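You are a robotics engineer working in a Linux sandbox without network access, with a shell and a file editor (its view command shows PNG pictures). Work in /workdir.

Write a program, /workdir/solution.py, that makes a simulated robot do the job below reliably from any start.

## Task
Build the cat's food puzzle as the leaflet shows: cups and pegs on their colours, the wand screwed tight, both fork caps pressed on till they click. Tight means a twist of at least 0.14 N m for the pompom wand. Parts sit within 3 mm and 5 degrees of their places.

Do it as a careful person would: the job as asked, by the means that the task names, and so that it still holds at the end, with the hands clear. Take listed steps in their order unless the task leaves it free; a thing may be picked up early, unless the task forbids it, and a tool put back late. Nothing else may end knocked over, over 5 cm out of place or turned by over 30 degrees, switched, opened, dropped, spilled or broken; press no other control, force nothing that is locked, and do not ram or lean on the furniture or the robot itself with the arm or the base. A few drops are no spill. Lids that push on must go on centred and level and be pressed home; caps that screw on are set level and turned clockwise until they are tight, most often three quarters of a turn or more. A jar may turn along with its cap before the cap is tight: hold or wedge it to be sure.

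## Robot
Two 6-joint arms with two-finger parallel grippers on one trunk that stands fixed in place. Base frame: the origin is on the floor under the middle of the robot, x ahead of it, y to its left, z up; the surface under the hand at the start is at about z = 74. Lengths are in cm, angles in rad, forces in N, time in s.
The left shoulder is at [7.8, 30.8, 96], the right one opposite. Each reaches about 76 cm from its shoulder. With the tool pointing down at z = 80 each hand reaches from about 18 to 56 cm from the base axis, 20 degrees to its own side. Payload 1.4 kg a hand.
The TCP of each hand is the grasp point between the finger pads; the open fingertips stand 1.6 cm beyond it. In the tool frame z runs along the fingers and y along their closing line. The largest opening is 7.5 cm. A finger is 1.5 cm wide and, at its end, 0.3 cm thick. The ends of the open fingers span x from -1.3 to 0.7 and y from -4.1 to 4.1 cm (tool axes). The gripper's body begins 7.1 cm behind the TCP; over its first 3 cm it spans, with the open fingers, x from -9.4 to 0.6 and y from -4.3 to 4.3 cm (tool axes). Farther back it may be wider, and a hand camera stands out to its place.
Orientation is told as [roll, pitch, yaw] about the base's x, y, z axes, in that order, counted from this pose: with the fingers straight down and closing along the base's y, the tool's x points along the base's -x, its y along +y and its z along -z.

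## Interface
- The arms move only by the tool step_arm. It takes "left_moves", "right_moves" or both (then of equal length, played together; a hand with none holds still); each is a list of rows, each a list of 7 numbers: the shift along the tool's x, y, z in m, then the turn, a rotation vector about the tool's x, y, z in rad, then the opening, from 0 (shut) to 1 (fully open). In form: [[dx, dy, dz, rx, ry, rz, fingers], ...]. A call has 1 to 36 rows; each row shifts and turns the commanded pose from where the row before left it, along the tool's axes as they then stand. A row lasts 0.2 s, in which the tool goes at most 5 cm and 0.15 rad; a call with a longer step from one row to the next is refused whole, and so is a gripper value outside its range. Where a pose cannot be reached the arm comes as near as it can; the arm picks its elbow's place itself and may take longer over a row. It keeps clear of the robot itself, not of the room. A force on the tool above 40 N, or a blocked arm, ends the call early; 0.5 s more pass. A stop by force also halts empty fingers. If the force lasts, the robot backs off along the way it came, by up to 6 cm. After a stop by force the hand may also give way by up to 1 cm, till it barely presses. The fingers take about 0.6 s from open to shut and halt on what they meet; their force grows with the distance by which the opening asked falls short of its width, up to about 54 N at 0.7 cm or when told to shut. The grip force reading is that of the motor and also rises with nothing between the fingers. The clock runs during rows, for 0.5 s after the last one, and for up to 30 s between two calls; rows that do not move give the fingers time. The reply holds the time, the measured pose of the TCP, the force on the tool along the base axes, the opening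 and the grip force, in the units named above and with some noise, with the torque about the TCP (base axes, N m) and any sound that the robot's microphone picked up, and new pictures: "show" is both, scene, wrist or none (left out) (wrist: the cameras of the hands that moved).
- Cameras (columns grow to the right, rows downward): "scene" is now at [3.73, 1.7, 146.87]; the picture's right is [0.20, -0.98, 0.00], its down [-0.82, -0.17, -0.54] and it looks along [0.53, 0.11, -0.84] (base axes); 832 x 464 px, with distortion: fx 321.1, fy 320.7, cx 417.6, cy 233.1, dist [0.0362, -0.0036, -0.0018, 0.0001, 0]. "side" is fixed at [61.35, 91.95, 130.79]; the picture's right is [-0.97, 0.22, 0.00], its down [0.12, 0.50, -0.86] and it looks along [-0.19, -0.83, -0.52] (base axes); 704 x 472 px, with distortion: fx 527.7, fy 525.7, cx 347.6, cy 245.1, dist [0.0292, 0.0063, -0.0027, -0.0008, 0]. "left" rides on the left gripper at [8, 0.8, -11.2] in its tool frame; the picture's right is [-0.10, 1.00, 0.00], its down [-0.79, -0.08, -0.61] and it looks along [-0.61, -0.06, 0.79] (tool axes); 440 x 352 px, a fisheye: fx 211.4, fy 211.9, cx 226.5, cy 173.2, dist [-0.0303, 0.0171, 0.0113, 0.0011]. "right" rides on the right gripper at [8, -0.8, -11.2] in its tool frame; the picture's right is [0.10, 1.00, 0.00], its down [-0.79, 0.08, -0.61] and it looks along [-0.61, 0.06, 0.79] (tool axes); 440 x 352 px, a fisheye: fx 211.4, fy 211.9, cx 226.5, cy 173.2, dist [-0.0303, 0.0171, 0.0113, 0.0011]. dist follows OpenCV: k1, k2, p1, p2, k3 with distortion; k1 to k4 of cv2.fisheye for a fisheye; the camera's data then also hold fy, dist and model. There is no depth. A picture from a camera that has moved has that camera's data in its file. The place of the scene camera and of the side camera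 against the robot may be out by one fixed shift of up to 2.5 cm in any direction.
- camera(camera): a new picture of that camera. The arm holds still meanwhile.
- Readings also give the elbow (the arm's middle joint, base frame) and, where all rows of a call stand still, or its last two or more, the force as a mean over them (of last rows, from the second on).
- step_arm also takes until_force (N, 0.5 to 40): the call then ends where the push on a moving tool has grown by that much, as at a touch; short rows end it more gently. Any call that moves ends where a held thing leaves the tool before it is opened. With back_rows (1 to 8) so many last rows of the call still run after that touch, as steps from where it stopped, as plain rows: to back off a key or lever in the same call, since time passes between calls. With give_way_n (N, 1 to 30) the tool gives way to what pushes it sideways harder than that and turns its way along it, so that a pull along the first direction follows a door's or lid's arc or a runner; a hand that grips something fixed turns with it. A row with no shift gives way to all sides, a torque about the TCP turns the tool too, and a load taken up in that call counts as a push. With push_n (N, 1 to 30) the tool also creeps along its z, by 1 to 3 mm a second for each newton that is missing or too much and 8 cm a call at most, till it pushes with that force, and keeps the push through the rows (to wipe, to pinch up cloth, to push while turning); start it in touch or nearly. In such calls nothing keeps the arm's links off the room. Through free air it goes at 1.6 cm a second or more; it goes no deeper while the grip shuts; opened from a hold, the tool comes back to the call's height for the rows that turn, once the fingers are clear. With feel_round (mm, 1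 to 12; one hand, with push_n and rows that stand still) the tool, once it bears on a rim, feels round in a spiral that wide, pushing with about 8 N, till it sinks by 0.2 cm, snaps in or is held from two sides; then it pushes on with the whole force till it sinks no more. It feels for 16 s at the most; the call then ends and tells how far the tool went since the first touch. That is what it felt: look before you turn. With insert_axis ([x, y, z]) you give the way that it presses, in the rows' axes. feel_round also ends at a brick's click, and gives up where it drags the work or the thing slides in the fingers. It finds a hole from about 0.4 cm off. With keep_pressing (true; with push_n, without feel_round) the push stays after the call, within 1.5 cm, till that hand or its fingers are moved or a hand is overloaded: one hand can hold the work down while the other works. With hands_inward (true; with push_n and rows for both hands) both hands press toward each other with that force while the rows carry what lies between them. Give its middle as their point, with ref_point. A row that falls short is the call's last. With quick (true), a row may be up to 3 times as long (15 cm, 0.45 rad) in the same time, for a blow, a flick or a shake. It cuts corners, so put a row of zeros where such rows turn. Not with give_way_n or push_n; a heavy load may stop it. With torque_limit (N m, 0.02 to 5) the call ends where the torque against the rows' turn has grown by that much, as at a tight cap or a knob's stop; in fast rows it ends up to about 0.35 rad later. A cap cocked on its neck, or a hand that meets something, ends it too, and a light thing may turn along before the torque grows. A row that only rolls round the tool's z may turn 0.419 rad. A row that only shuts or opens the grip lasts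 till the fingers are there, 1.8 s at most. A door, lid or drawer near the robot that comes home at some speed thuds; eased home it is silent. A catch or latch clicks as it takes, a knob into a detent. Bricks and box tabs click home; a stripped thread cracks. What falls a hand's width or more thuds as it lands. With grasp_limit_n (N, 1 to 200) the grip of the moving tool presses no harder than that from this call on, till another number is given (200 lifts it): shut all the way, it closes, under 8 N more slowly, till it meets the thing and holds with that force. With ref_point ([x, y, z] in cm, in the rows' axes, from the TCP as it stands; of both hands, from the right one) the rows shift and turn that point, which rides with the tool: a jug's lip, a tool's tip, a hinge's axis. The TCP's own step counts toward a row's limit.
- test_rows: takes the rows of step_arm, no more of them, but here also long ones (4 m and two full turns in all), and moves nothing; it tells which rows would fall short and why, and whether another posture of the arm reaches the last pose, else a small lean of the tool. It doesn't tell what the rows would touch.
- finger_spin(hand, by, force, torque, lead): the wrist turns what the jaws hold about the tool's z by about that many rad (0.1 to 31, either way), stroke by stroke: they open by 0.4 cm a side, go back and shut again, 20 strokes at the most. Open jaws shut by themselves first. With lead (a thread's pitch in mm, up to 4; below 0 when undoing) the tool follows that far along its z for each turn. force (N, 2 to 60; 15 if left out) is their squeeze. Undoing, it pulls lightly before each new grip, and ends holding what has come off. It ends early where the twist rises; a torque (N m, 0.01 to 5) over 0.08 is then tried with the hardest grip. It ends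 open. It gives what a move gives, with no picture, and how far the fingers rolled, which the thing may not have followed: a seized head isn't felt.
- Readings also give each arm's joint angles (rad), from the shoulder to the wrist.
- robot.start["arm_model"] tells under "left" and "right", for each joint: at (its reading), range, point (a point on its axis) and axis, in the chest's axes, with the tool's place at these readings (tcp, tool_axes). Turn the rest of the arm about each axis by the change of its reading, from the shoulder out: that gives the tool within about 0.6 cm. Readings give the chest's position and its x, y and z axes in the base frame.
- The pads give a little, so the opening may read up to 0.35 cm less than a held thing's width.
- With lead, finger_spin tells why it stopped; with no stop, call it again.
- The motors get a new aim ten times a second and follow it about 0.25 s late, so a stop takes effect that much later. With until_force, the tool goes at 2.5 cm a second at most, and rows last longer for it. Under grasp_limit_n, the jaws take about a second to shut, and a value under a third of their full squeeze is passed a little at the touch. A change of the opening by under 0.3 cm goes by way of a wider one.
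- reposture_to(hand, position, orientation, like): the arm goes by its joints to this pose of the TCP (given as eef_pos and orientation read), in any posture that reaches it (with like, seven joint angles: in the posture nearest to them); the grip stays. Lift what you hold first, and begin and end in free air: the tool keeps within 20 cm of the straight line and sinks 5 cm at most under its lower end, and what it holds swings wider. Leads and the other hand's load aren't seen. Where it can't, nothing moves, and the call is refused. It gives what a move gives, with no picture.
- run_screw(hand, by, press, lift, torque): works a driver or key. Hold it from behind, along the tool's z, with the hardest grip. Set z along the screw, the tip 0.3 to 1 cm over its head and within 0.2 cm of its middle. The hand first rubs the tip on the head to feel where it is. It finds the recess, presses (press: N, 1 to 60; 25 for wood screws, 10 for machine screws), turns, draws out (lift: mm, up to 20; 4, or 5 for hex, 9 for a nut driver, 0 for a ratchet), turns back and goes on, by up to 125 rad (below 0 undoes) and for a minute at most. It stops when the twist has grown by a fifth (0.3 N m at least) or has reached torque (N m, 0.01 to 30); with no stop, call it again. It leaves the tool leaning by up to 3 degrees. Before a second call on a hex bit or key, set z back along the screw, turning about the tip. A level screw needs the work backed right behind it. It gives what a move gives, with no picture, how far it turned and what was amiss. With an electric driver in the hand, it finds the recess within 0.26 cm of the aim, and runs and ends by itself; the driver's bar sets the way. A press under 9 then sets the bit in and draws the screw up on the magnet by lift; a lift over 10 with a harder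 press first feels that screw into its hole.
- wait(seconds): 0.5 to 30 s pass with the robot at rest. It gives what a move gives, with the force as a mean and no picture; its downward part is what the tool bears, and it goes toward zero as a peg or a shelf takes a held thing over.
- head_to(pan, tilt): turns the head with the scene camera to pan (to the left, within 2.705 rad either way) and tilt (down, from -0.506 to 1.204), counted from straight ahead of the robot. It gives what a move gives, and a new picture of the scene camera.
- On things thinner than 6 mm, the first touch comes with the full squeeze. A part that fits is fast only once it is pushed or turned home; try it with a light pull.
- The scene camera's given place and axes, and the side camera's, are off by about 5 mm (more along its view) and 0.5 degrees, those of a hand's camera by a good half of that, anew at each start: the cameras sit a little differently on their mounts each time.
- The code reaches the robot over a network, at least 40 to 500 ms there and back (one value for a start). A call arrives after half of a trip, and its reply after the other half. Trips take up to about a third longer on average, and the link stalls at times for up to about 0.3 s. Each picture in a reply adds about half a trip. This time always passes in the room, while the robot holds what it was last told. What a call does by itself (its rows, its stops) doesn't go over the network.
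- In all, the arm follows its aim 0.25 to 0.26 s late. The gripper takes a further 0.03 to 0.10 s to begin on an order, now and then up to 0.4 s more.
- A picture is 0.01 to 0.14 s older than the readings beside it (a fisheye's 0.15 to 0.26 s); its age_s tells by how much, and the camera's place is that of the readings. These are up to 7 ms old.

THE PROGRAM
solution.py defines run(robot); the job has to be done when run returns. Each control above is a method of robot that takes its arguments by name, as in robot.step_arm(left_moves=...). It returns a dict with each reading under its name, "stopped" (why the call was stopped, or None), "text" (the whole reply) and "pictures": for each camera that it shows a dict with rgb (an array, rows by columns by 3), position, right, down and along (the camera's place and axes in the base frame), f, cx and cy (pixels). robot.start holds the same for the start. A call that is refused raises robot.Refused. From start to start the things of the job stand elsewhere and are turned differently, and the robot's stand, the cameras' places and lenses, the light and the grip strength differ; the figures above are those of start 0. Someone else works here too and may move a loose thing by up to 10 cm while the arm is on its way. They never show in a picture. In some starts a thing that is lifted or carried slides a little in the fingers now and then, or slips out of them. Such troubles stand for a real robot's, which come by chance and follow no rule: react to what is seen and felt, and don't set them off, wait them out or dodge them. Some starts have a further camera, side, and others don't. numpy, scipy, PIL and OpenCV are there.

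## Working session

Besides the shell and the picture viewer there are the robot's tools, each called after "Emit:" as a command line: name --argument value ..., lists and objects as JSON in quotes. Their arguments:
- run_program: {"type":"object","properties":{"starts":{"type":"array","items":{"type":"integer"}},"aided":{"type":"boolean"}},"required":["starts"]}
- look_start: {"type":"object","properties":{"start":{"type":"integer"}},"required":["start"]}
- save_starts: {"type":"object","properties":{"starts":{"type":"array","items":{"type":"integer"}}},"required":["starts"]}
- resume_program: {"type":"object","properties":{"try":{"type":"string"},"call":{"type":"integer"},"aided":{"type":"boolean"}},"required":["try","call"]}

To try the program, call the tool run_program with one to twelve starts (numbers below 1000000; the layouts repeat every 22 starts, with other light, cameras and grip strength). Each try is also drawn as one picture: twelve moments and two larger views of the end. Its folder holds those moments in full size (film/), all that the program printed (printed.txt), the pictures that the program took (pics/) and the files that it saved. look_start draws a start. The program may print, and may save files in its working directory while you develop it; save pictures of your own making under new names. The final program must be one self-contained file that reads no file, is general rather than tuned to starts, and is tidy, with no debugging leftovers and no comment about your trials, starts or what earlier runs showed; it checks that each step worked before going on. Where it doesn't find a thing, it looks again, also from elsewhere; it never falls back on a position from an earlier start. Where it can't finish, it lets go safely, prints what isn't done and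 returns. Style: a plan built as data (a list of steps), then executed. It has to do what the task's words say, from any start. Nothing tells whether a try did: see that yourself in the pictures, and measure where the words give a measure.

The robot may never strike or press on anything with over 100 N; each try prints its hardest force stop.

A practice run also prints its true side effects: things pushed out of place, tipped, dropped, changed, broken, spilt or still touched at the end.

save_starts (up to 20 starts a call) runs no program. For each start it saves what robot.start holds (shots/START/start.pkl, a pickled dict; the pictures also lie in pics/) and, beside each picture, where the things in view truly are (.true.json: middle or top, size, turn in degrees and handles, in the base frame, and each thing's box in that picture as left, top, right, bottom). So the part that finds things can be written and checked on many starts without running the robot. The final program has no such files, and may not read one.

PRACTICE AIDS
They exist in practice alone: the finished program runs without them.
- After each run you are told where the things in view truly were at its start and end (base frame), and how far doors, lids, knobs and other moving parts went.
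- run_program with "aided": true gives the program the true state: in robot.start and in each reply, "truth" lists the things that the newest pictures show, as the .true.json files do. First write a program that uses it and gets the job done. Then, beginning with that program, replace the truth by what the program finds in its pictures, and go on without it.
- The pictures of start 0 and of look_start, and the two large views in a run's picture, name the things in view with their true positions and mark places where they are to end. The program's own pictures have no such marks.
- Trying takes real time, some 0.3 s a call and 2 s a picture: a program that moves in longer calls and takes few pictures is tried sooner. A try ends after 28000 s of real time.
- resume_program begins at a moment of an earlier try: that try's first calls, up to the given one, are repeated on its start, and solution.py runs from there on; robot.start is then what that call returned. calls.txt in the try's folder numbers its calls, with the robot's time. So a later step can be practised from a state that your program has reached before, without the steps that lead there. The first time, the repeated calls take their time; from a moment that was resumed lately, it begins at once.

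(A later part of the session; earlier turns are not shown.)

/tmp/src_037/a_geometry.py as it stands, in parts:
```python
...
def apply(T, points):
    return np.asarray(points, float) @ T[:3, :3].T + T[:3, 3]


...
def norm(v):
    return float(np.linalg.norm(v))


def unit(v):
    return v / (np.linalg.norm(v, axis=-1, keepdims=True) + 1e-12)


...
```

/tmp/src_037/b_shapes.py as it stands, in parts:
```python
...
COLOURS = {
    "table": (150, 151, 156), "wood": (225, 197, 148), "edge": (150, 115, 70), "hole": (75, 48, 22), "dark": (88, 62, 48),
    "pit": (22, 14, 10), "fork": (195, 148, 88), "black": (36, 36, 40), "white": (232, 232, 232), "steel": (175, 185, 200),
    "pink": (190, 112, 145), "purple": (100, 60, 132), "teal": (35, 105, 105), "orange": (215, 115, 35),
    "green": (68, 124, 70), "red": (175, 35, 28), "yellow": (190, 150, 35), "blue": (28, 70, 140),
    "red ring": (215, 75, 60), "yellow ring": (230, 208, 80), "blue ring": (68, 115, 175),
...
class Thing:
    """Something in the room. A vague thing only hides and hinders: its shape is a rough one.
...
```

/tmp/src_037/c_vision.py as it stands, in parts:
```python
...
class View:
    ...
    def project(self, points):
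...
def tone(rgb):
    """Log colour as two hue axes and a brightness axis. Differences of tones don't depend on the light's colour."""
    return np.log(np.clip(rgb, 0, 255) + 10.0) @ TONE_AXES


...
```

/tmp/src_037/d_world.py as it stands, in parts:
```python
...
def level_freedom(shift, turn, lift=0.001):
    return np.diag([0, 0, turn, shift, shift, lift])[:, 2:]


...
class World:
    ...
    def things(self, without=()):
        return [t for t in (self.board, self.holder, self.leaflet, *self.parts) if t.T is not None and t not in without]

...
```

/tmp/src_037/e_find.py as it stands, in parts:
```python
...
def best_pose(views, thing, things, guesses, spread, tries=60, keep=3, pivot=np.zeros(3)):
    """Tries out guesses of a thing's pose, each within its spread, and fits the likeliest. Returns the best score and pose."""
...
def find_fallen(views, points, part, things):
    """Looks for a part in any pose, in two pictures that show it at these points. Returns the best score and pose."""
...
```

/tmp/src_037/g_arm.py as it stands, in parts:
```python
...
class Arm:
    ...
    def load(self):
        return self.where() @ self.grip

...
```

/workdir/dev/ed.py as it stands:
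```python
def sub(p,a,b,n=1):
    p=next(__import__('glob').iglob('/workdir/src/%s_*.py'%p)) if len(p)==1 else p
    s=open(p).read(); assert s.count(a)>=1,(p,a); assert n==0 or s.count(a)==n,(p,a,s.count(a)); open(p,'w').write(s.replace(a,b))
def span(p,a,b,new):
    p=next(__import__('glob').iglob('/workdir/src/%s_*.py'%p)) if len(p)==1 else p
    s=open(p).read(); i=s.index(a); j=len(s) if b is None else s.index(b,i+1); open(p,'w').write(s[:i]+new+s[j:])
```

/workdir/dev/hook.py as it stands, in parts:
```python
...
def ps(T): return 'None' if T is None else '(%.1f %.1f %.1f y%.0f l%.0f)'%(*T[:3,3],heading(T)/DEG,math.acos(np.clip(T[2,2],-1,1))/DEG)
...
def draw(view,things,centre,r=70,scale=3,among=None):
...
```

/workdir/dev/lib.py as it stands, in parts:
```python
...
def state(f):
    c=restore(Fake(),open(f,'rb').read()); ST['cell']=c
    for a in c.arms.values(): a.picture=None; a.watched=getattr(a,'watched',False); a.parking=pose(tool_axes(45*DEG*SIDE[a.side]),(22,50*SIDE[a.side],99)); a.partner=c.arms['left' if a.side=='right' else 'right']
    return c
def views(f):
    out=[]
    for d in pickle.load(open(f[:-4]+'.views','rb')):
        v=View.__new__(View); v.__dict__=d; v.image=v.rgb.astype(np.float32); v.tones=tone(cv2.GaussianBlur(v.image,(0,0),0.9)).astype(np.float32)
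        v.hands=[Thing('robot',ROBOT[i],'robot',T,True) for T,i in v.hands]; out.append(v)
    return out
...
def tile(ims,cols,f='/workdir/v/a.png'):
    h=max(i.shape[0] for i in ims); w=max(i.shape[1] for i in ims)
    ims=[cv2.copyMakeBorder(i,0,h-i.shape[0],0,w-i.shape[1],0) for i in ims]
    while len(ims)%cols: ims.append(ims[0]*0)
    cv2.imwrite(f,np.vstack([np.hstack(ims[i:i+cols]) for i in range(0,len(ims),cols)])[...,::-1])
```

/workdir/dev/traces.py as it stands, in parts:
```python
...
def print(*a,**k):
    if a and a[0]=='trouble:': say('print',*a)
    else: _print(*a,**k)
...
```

View /workdir/v/a.png

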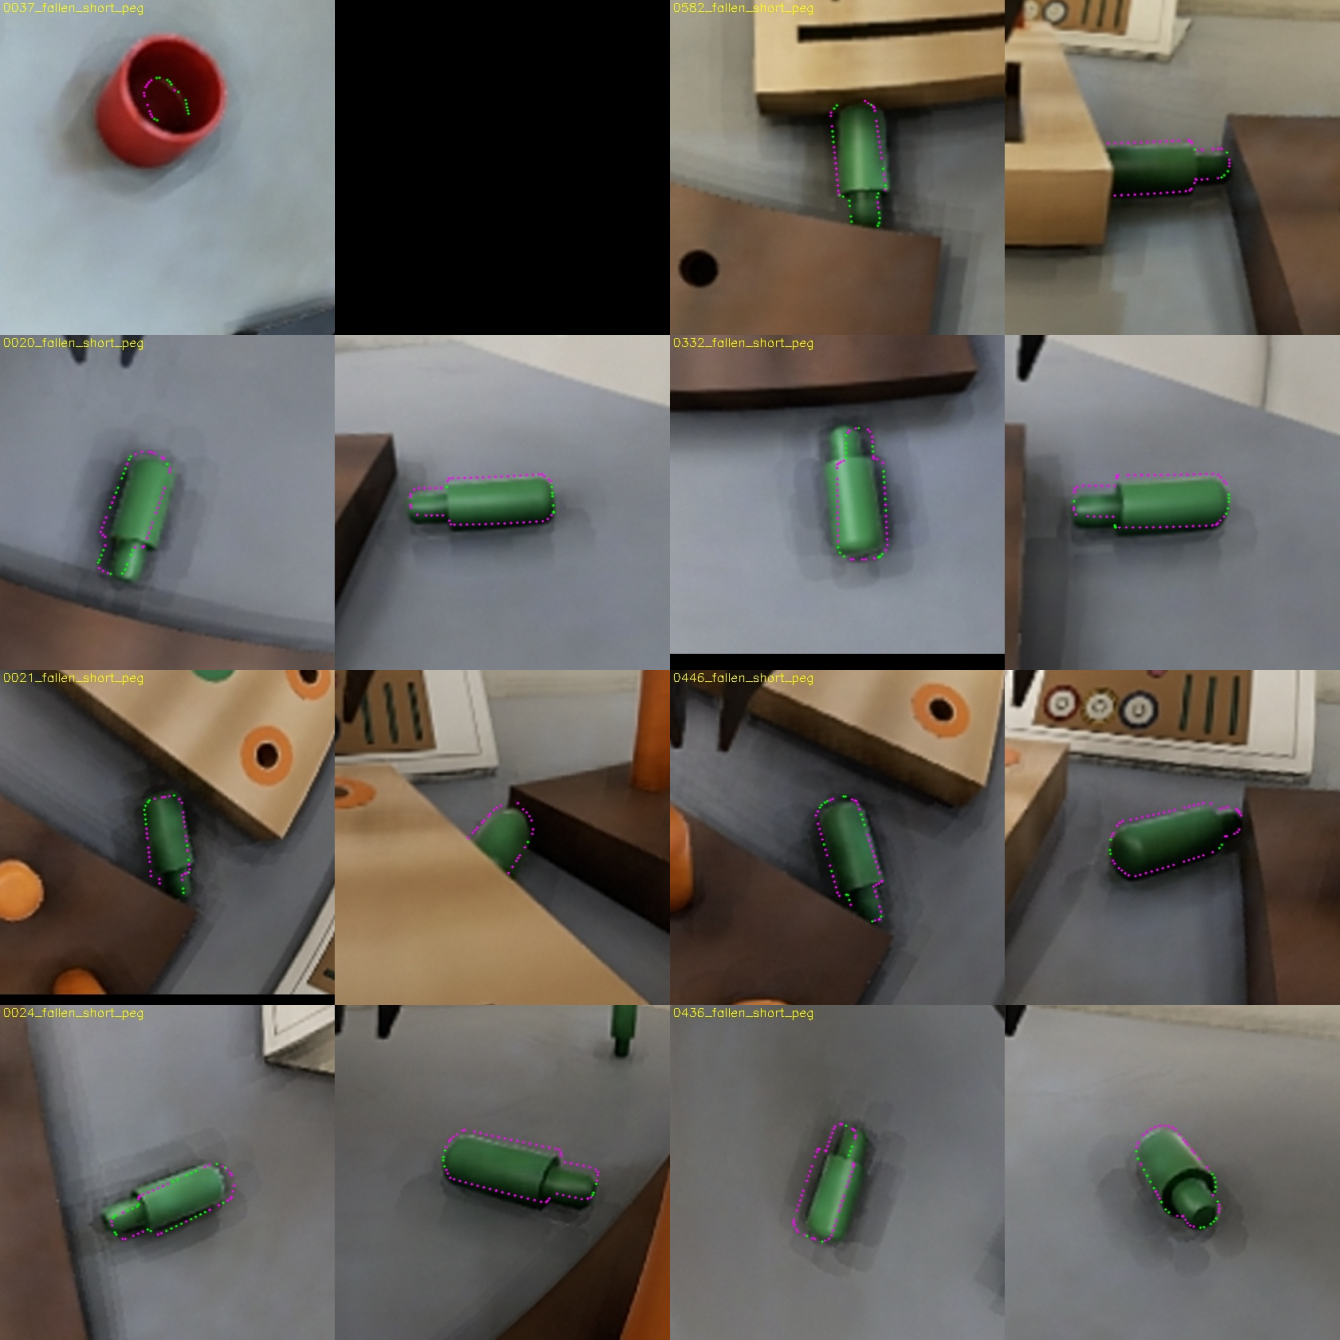

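```bash
cd /workdir; sed -n 55,246p src/c_vision.py; cat dev/lib.py
```

```text
            local = unit(np.concatenate([m, np.ones(m.shape[:-1] + (1,))], -1))
        return local @ self.T[:3, :3].T

    def on_level(self, pixels, z):
        d = self.rays(pixels)
        return self.eye + d * ((z - self.eye[2]) / np.minimum(d[..., 2], -1e-3))[..., None]

    def shows(self, pixels, border=4):
        inside = ((pixels > border) & (pixels < self.size - 1 - border)).all(-1)
        return inside & (np.linalg.norm(pixels - self.centre, axis=-1) < 226 - border) if self.fisheye else inside

    def sample(self, pixels, image=None, how=cv2.INTER_CUBIC):
        image = self.image if image is None else image
        grid = pixels.reshape(-1, pixels.shape[-2], 2).astype(np.float32)
        values = cv2.remap(image, grid, None, how, borderMode=cv2.BORDER_REPLICATE)
        return values.reshape(pixels.shape[:-1] + image.shape[2:])


def tone(rgb):
    """Log colour as two hue axes and a brightness axis. Differences of tones don't depend on the light's colour."""
    return np.log(np.clip(rgb, 0, 255) + 10.0) @ TONE_AXES


def cast(eye, rays, things, swell=0.0):
    """For each ray: how far off it meets the first thing, that thing's index (-1: none) and its colour."""
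    far = np.where(rays[:, 2] < -1e-3, (TABLE - eye[2]) / np.minimum(rays[:, 2], -1e-3), 1e4)
    hit = np.full(len(rays), -1)
    colour = np.tile(np.array(COLOURS["table"], float), (len(rays), 1))
    for i, thing in enumerate(things):
        pad = swell if thing.vague else 0.0
        start, d = apply(inv(thing.T), eye), rays @ thing.T[:3, :3]
        for solid in thing.shape.solids:
            to = solid.middle - start
            near = np.flatnonzero(d @ to > math.sqrt(max(to @ to - (solid.radius + pad) ** 2, 0)) - 1e-6 - (norm(to) < solid.radius + pad) * 1e3)
            if not len(near):
                continue
            slope = d[near] @ solid.planes[:, :3].T
            t = -(solid.planes[:, :3] @ start + solid.planes[:, 3] - pad) / np.where(abs(slope) < 1e-9, 1e-9, slope)
            face = np.arange(len(near)), np.where(slope < 0, t, -1e9).argmax(1)
            enter, leave = t[face], np.where(slope >= 0, t, 1e9).min(1)
            first = (enter < leave) & (enter > 0) & (enter < far[near]) & ((slope[face] < -GRAZING) | thing.vague)
            near = near[first]
            far[near], hit[near], colour[near] = enter[first], i, COLOURS[solid.colour or thing.colour]
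        if thing.shape.patches:
            on = hit == i
            colour[on] = thing.shape.painted(start + d[on] * far[on, None], colour[on])
    return far, hit, colour


@dataclass
class Outline:
    """Points on a thing's visible edges (in its own frame), the edges' normals in a picture and the tone step across them."""
    view: View
    thing: Thing
    points: np.ndarray
    normals: np.ndarray
    steps: np.ndarray
    pixels: np.ndarray = None
    found: np.ndarray = None
    like: np.ndarray = None

    def misses(self):
        return np.sum((self.view.project(apply(self.thing.T, self.points)) - self.pixels) * self.normals, 1)

    def agreeing(self, within=0.9):
        return self.found & (abs(self.misses()) < within) if len(self.points) else np.zeros(0, bool)


def outline(view, thing, things):
    """What should show of a thing's silhouette and markings among all the things."""
    local, tangent, outward, marked = thing.shape.edges(apply(inv(thing.T), view.eye))
    R = thing.T[:3, :3]
    points = apply(thing.T, local)
    pixels = view.project(points)
    along = view.project(points + 0.02 * tangent @ R.T) - pixels
    normals = unit(along[:, ::-1] * [1, -1])
    normals *= np.sign(np.sum(normals * (view.project(points + 0.02 * outward @ R.T) - pixels), 1))[:, None]
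    keep = view.shows(pixels) & ((points - view.eye) @ view.T[:3, 2] > 1)
    cell = np.c_[np.floor(pixels / 2.5), np.round(np.arctan2(normals[:, 1], normals[:, 0]) / 1.6)]
    keep = np.flatnonzero(keep)[np.unique(cell[keep], axis=0, return_index=True)[1]]
    local, points, pixels, normals, marked = local[keep], points[keep], pixels[keep], normals[keep], marked[keep]
    if not len(local):
        return Outline(view, thing, local, normals, marked, pixels, np.zeros(0, bool))
    things = [thing] + [t for t in (*things, *view.hands) if t is not thing]
    rays = view.rays(pixels + np.array([0, -1.2, 2.0])[:, None, None] * normals)
    far, hit, colour = (a.reshape((3, -1) + a.shape[1:]) for a in cast(view.eye, rays.reshape(-1, 3), things, 0.25))
    vague = np.array([t.vague for t in things] + [False])[hit]
    depth = np.linalg.norm(points - view.eye, axis=1)
    plain = ~marked.any(1)
    steps = np.where(plain[:, None], tone(colour[1]) - tone(colour[2]), marked)
    keep = (far[0] > depth - 0.25) & (hit[1] == 0) & ~vague[2] & (np.linalg.norm(steps, axis=1) > 0.09)
    keep &= np.where(plain, (hit[2] <= 0) | (far[2] > depth - 0.8), hit[2] == 0)
    return Outline(view, thing, local[keep], normals[keep], steps[keep], pixels[keep], np.zeros(keep.sum(), bool))


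def likeness(seen, wanted):
    """How well tone steps in the picture match the wanted ones, from 0 to about 1."""
    size = np.linalg.norm(wanted, axis=-1)
    along = np.sum(seen * wanted, -1) / size
    return np.clip(along / np.minimum(0.7 * size, 0.35), 0, 1.3) * np.clip(along / (np.linalg.norm(seen, axis=-1) + 0.02), 0, 1) ** 2


def match(line, reach):
    """Moves each of an outline's pixels across its edge, by up to reach, to where the picture shows that edge."""
    if not len(line.points):
        return line
    s = np.arange(-reach - 2.5, reach + 2.51, 0.5)
    across = line.pixels[:, None] + s[:, None] * line.normals[:, None]
    side = (line.normals[:, ::-1] * [1, -1])[:, None]
    profile = np.clip(sum(line.view.sample(across + k * side) for k in (-0.8, 0, 0.8)) / 3, 0, 255)
    tones = tone(profile)
    step = tones[:, :-6] - tones[:, 6:]
    like = likeness(step, line.steps[:, None])
    strength = np.linalg.norm(step, axis=-1)
    score = like * (0.7 + 0.3 * strength / (strength.max(1, keepdims=True) + 1e-6)) * np.exp(-0.5 * (s[3:-3] / (0.9 * reach)) ** 2)
    rows, j = np.arange(len(score)), score.argmax(1)
    slope = -gaussian_filter1d(np.einsum("nsc,nc->ns", profile, profile[rows, j] - profile[rows, j + 6]), 1.3, axis=1, order=1)
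    near = np.clip(j[:, None] + 3 + np.arange(-3, 4), 1, len(s) - 2)
    k = near[rows, slope[rows[:, None], near].argmax(1)]
    a, b, c = slope[rows, k - 1], slope[rows, k], slope[rows, k + 1]
    offset = s[k] + 0.5 * np.clip(0.5 * (a - c) / (a - 2 * b + c - 1e-12), -1, 1)
    line.pixels = line.pixels + offset[:, None] * line.normals
    line.like = np.minimum(like[rows, j], 1)
    line.found = (line.like > 0.28) & (b >= a) & (b >= c)
    return line


def seek(lines, about, spread, tries=1500, rounds=4):
    """Searches for the twist of a thing about a point that lays its outlines best on their pictures.

    The columns of spread are the twists it may take, each as long as is likely. Returns their weights and the score."""
    best, score, dice = np.zeros(spread.shape[1]), 0.0, np.random.default_rng(0)
    samples = [(line, dice.permutation(len(line.points))[:150 // len(lines)]) for line in lines if len(line.points) >= 6]
    for k in range(rounds if samples else 0):
        weights = np.vstack([best, best + dice.normal(size=(tries, len(best))) * 1.2 * 0.4**k])
        twists, gap, likes = weights @ spread.T, max(1.3, 2.6 - 0.5 * k), []
        turns = Rotation.from_rotvec(twists[:, :3]).as_matrix().transpose(0, 2, 1)
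        for line, some in samples:
            view = line.view
            pixels = view.project(about + (apply(line.thing.T, line.points[some]) - about) @ turns + twists[:, None, 3:])
            inside, outside = (view.sample(pixels + s * gap * line.normals[some], view.tones, cv2.INTER_LINEAR) for s in (-1, 1))
            likes.append(likeness(inside - outside, line.steps[some]) * view.shows(pixels))
        scores = np.hstack(likes).mean(1) - 0.003 * np.sum(weights**2, 1)
        best, score = weights[scores.argmax()], scores.max()
    return best, score


def levers(line, about):
    """How each miss of an outline grows with a twist of its thing about a point."""
    points = apply(line.thing.T, line.points)
    here = line.view.project(points)
    pull = np.stack([np.sum((line.view.project(points + 0.01 * e) - here) * line.normals, 1) for e in np.eye(3)], 1) / 0.01
    return np.c_[np.cross(points - about, pull), pull]


def trust(line, reach):
    """Weights of an outline's points in a fit: those far off count little, and many count as fewer."""
    scale = max(0.45, reach / 5)
    return line.found / (1 + (line.misses() / scale) ** 2) ** 1.5 / (scale**2 * max(1.5, math.sqrt(line.found.sum()) / 5))


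def fit(views, thing, things, freedom, reaches=(6, 4, 2.5, 2)):
    """Fits a thing's pose to pictures. The columns of freedom are the twists it may take, each as long as is likely.

    Blur makes a thing look a little stouter or slimmer than it is, so that is fitted along."""
    start, x = thing.T, np.zeros(freedom.shape[1] + 1)
    for reach in reaches:
        lines = [match(outline(view, thing, things), reach) for view in views]
        for _ in range(4):
            H, g = np.eye(len(x)), x.copy()
            for line in lines:
                if len(line.points):
                    J, w = np.c_[levers(line, thing.T[:3, 3]) @ freedom, np.full(len(line.points), BLUR)], trust(line, reach)
                    H += J.T @ (J * w[:, None])
                    g += J.T @ (w * (line.misses() + BLUR * x[-1]))
            x = x - np.linalg.solve(H, g)
            thing.T = nudged(start, freedom @ x[:-1])


def support(views, thing, things):
    """How many points of a thing's outline the pictures bear out, and how many should show."""
    lines = [match(outline(view, thing, things), 2) for view in views]
    good = sum(np.sum(line.found * np.sqrt(line.like) * np.exp(-0.5 * line.misses() ** 2)) for line in lines if len(line.points))
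    return good, sum(len(line.points) for line in lines)


def shown_well(views, thing, things):
    """How well the pictures bear out a thing at its pose, from 0 to about 1."""
    good, shown = support(views, thing, things)
    return good / (shown + 3) if shown >= 8 else 0.0


import os,sys; os.environ["OMP_NUM_THREADS"]=os.environ["OPENBLAS_NUM_THREADS"]="1"; sys.path.insert(0,"/workdir")
import glob,json
exec(''.join(open(f).read() for f in sorted(glob.glob('/workdir/src/[a-j]_*.py'))))
exec(open('/workdir/dev/hook.py').read())
def say(*a): print(*a)
class Fake:
    start=None; Refused=KeyError
def state(f):
    c=restore(Fake(),open(f,'rb').read()); ST['cell']=c
    for a in c.arms.values(): a.picture=None; a.watched=getattr(a,'watched',False); a.parking=pose(tool_axes(45*DEG*SIDE[a.side]),(22,50*SIDE[a.side],99)); a.partner=c.arms['left' if a.side=='right' else 'right']
    return c
def views(f):
    out=[]
    for d in pickle.load(open(f[:-4]+'.views','rb')):
        v=View.__new__(View); v.__dict__=d; v.image=v.rgb.astype(np.float32); v.tones=tone(cv2.GaussianBlur(v.image,(0,0),0.9)).astype(np.float32)
        v.hands=[Thing('robot',ROBOT[i],'robot',T,True) for T,i in v.hands]; out.append(v)
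    return out
def picture(f):
    j=json.load(open(f[:-4]+'.json')); j['rgb']=cv2.imread(f)[...,::-1].copy(); return View(j)
def tile(ims,cols,f='/workdir/v/a.png'):
    h=max(i.shape[0] for i in ims); w=max(i.shape[1] for i in ims)
    ims=[cv2.copyMakeBorder(i,0,h-i.shape[0],0,w-i.shape[1],0) for i in ims]
    while len(ims)%cols: ims.append(ims[0]*0)
    cv2.imwrite(f,np.vstack([np.hstack(ims[i:i+cols]) for i in range(0,len(ims),cols)])[...,::-1])
```

```bash
cd /workdir; cat > dev/ffb.py <<'E'
exec(open('/workdir/dev/lib.py').read())
ims=[]
for x in sys.argv[1:]:
    r,s,n=x.split(':'); f='/workdir/runs/0%s_start%s/lk/%04d.pkl'%(r,s,int(n)); c=state(f); vs=views(f); pts,i=pickle.load(open(f[:-4]+'.ff','rb')); p=c.world.parts[i]; th=c.world.things()
    rest=come_to_rest; raw=[]
    come_to_rest=lambda p,T,t:(raw.append(T),rest(p,T,t))[1]
    t0=time.process_time(); sc,T=find_fallen(vs,pts,p,th); come_to_rest=rest
    mid=lambda T:apply(T,p.shape.middle)
    print(x,'%.2f'%sc,'raw',mid(raw[-1]),ps(raw[-1]),'rest',mid(T),'good',[v.good for v in vs],'cpu %.0f'%(time.process_time()-t0))
    for v in vs:
        s1,T1=best_pose([v],p,th,[T],level_freedom(.4,.1,.05),600,pivot=p.shape.middle); print('    single %.2f'%s1,mid(T1),'ray',unit(mid(T1)-v.eye),'far %.0f'%norm(mid(T1)-v.eye))
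        ims.append(draw(v,[Thing(p.kind,p.shape,p.colour,raw[-1])],mid(T),40,4,th))
tile(ims,4)
E
python3 dev/ffb.py 37:82:332 37:82:20 37:69:582 37:70:436 37:77:446 37:70:24
```

```text
37:82:332 0.55 raw [ 43.17 -39.4   74.5 ] (44.1 -37.4 74.3 y-41 l86) rest [ 43.17 -39.4   74.78] good [111, 84] cpu 4
    single 0.19 [ 43.18 -39.24  74.79] ray [ 0.23  0.19 -0.95] far 17
    single 0.85 [ 42.84 -39.22  74.69] ray [ 0.74 -0.51 -0.44] far 15
37:82:20 0.58 raw [ 43.04 -39.75  74.57] (43.9 -37.7 74.5 y-87 l87) rest [ 43.04 -39.75  74.78] good [27, 75] cpu 4
    single 0.30 [ 43.01 -39.83  74.76] ray [-0.09 -0.31 -0.95] far 18
    single 0.85 [ 42.72 -39.61  74.73] ray [ 0.87 -0.25 -0.43] far 16
37:69:582 0.53 raw [ 50.42 -14.39  74.61] (51.2 -16.5 74.5 y46 l88) rest [ 50.42 -14.39  74.78] good [225, 241] cpu 4
    single 0.35 [ 50.42 -14.41  74.79] ray [ 0.01  0.31 -0.95] far 17
    single 0.66 [ 50.34 -14.44  74.66] ray [ 0.9   0.03 -0.43] far 15
37:70:436 0.48 raw [ 66.83 -45.71  74.61] (65.1 -47.2 74.7 y-72 l93) rest [ 66.83 -45.71  74.78] good [102, 72] cpu 4
    single 0.43 [ 66.43 -45.18  74.78] ray [ 0.26 -0.39 -0.89] far 20
    single 0.59 [ 66.85 -45.72  74.69] ray [ 0.84  0.3  -0.46] far 15
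37:77:446 0.57 raw [ 64.19 -19.02  74.63] (65.8 -20.6 74.5 y51 l88) rest [ 64.19 -19.02  74.81] good [169, 233] cpu 4
    single 0.37 [ 64.16 -19.14  74.84] ray [ 0.08  0.37 -0.93] far 18
    single 0.69 [ 64.07 -19.04  74.68] ray [ 0.9   0.01 -0.43] far 15
37:70:24 0.65 raw [ 61.07 -26.05  74.52] (59.3 -27.4 74.5 y92 l89) rest [ 61.07 -26.05  74.78] good [55, 23] cpu 4
    single 0.44 [ 60.81 -26.13  74.76] ray [ 0.21  0.32 -0.92] far 18
    single 0.82 [ 60.85 -25.87  74.66] ray [ 0.72 -0.52 -0.45] far 15
```

View /workdir/v/a.png

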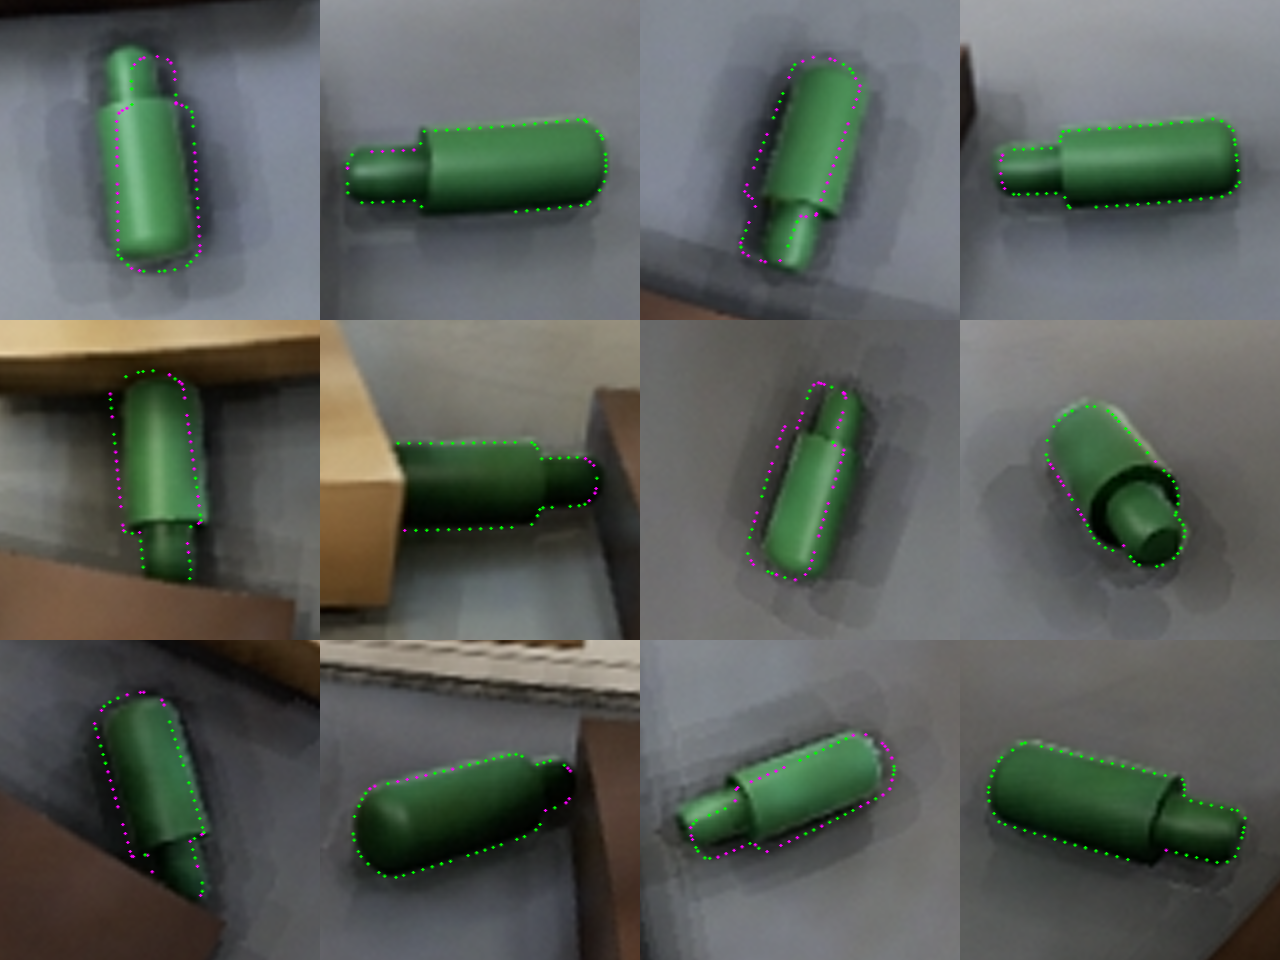

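```bash
cd /workdir; sed -n 1,14p src/c_vision.py | cut -c1-200; grep -n -A6 '^COLOURS' src/*.py | cut -c1-220; cat > /tmp/t.py <<'E'
exec(open('/workdir/dev/lib.py').read())
for k in COLOURS: print(k,tone(np.array(COLOURS[k]))-tone(np.array(COLOURS['table'])),end='; ')
f='/workdir/runs/037_start82/lk/0332.pkl'; c=state(f); v=views(f)[0]
p=v.project(np.array([42.9,-39.3,74.8])).astype(int); print()
print(v.rgb[p[1],p[0]-17:p[0]+18:2].T); print(tone(v.image[p[1],p[0]-17:p[0]+18:2]).T)
E
python3 /tmp/t.py
```

```text
# ----------------------------------------------------------------------------- pictures

TONE_AXES = np.array([[0.707, 0.408, 0.26], [-0.707, 0.408, 0.26], [0.0, -0.816, 0.26]])
BLUR = 0.3


class View:
    """One picture with its lens, the camera's pose as told (given) and as it is believed to be (T), and the robot's parts that may show."""

    def __init__(self, picture):
        self.hands = []
        self.rgb = np.asarray(picture["rgb"])
        self.image = self.rgb.astype(np.float32)
        U, _, V = np.linalg.svd(np.array([picture["right"], picture["down"], picture["along"]], float).T)
src/b_shapes.py:5:COLOURS = {
src/b_shapes.py-6-    "table": (150, 151, 156), "wood": (225, 197, 148), "edge": (150, 115, 70), "hole": (75, 48, 22), "dark": (88, 62, 48),
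src/b_shapes.py-7-    "pit": (22, 14, 10), "fork": (195, 148, 88), "black": (36, 36, 40), "white": (232, 232, 232), "steel": (175, 185, 200),
src/b_shapes.py-8-    "pink": (190, 112, 145), "purple": (100, 60, 132), "teal": (35, 105, 105), "orange": (215, 115, 35),
src/b_shapes.py-9-    "green": (68, 124, 70), "red": (175, 35, 28), "yellow": (190, 150, 35), "blue": (28, 70, 140),
src/b_shapes.py-10-    "red ring": (215, 75, 60), "yellow ring": (230, 208, 80), "blue ring": (68, 115, 175),
src/b_shapes.py-11-    "orange ring": (230, 152, 75), "green ring": (88, 148, 80), "robot": (52, 52, 54), "paper": (232, 228, 218),
table [0. 0. 0.]; wood [0.09 0.3  0.15]; edge [ 0.18  0.49 -0.26]; hole [ 0.27  0.67 -0.86]; dark [ 0.22  0.33 -0.61]; pit [ 0.21  0.29 -1.46]; fork [ 0.19  0.52 -0.08]; black [ 0.   -0.04 -0.96]; white [0.   0.03 0.31]; steel [-0.03 -0.05  0.15]; pink [ 0.35  0.03 -0.03]; purple [ 0.32 -0.37 -0.35]; teal [-0.66 -0.36 -0.51]; orange [ 0.42  1.1  -0.32]; green [-0.38  0.23 -0.42]; red [ 1.    0.74 -0.68]; yellow [ 0.16  1.15 -0.28]; blue [-0.52 -0.79 -0.58]; red ring [ 0.69  0.58 -0.3 ]; yellow ring [0.07 0.79 0.03]; blue ring [-0.33 -0.48 -0.22]; orange ring [ 0.28  0.71 -0.07]; green ring [-0.33  0.29 -0.29]; robot [ 0.    0.   -0.74]; paper [0.02 0.07 0.29]; 
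[[ 81  69  47  36  60  52  59  67  74  96 122 116  83  70  74  87  93 106]
 [ 87  75  53  43  84  98 115 131 143 162 183 179 153 134 107  95  99 110]
 [ 97  86  62  46  65  59  67  78  88 112 139 132  98  83  87 102 110 123]]
[[-0.05 -0.05 -0.07 -0.1  -0.21 -0.39 -0.42 -0.43 -0.42 -0.34 -0.27 -0.29 -0.4  -0.42 -0.23 -0.06 -0.04 -0.02]
 [-0.11 -0.13 -0.15 -0.1   0.06  0.14  0.15  0.14  0.12  0.08  0.06  0.07  0.11  0.12  0.02 -0.08 -0.1  -0.1 ]
 [ 3.58  3.48  3.24  3.07  3.41  3.39  3.49  3.58  3.65  3.8   3.94  3.91  3.72  3.61  3.58  3.63  3.67  3.75]]
```

```bash
cd /workdir; python3 - <<'E'
exec(open('/workdir/dev/ed.py').read())
sub('c','''    keep = (far[0] > depth - 0.25) & (hit[1] == 0) & ~vague[2]''','''    if thing.shape.radius < 8:
        steps[plain & (hit[2] != 0) & (far[2] < depth + SHADOW) & (np.linalg.norm(steps[:, :2], axis=1) > 0.33), 2] = 0
    keep = (far[0] > depth - 0.25) & (hit[1] == 0) & ~vague[2]''')
sub('c','''"""What should show of a thing's silhouette and markings among all the things."""''','''"""What should show of a thing's silhouette and markings among all the things.

    A small coloured thing shades what is right behind it, so only the hue tells its edge there."""''')
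sub('c','''from 0 to about 1."""
    size = np''','''from 0 to about 1. A wanted step of 0 may be any."""
    seen, size = seen * (wanted != 0), np''')
sub('c','BLUR = 0.3\n','BLUR = 0.3\nSHADOW = 2.0\n')
E
python3 dev/ffb.py 37:82:332 37:82:20 37:69:582 37:70:436 37:77:446 37:70:24
```

```text
37:82:332 0.79 raw [ 42.95 -39.24  74.66] (43.7 -37.1 74.7 y161 l90) rest [ 42.95 -39.24  74.78] good [111, 84] cpu 4
    single 0.66 [ 42.96 -39.15  74.81] ray [ 0.22  0.2  -0.96] far 17
    single 0.88 [ 42.9  -39.26  74.66] ray [ 0.74 -0.51 -0.44] far 15
37:82:20 0.77 raw [ 42.76 -39.62  74.71] (43.5 -37.5 74.7 y178 l90) rest [ 42.76 -39.62  74.78] good [27, 75] cpu 4
    single 0.71 [ 42.8  -39.48  74.77] ray [-0.1  -0.3  -0.95] far 18
    single 0.85 [ 42.73 -39.61  74.73] ray [ 0.87 -0.25 -0.43] far 16
37:69:582 0.71 raw [ 50.63 -14.39  74.48] (51.3 -16.5 74.5 y14 l91) rest [ 50.63 -14.39  74.8 ] good [225, 241] cpu 4
    single 0.69 [ 50.6  -14.45  74.76] ray [ 0.02  0.31 -0.95] far 17
    single 0.62 [ 50.22 -14.45  74.7 ] ray [ 0.9   0.03 -0.43] far 15
37:70:436 0.52 raw [ 66.29 -45.2   75.26] (64.5 -46.2 76.2 y-152 l115) rest [ 66.29 -45.2   74.78] good [102, 72] cpu 4
    single 0.74 [ 66.48 -45.32  74.74] ray [ 0.26 -0.39 -0.88] far 20
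    single 0.53 [ 66.76 -45.65  74.72] ray [ 0.84  0.31 -0.46] far 15
37:77:446 0.66 raw [ 64.44 -18.99  74.49] (66.1 -20.5 74.4 y55 l88) rest [ 64.44 -18.99  74.81] good [169, 233] cpu 5
    single 0.63 [ 64.41 -19.1   74.79] ray [ 0.09  0.37 -0.92] far 18
    single 0.59 [ 64.01 -19.05  74.72] ray [ 0.9   0.01 -0.43] far 15
37:70:24 0.74 raw [ 60.88 -25.9   74.64] (59.0 -27.1 74.7 y-61 l91) rest [ 60.88 -25.9   74.78] good [55, 23] cpu 5
    single 0.74 [ 60.72 -26.03  74.78] ray [ 0.21  0.32 -0.92] far 18
    single 0.85 [ 60.92 -25.93  74.61] ray [ 0.72 -0.52 -0.45] far 15
```

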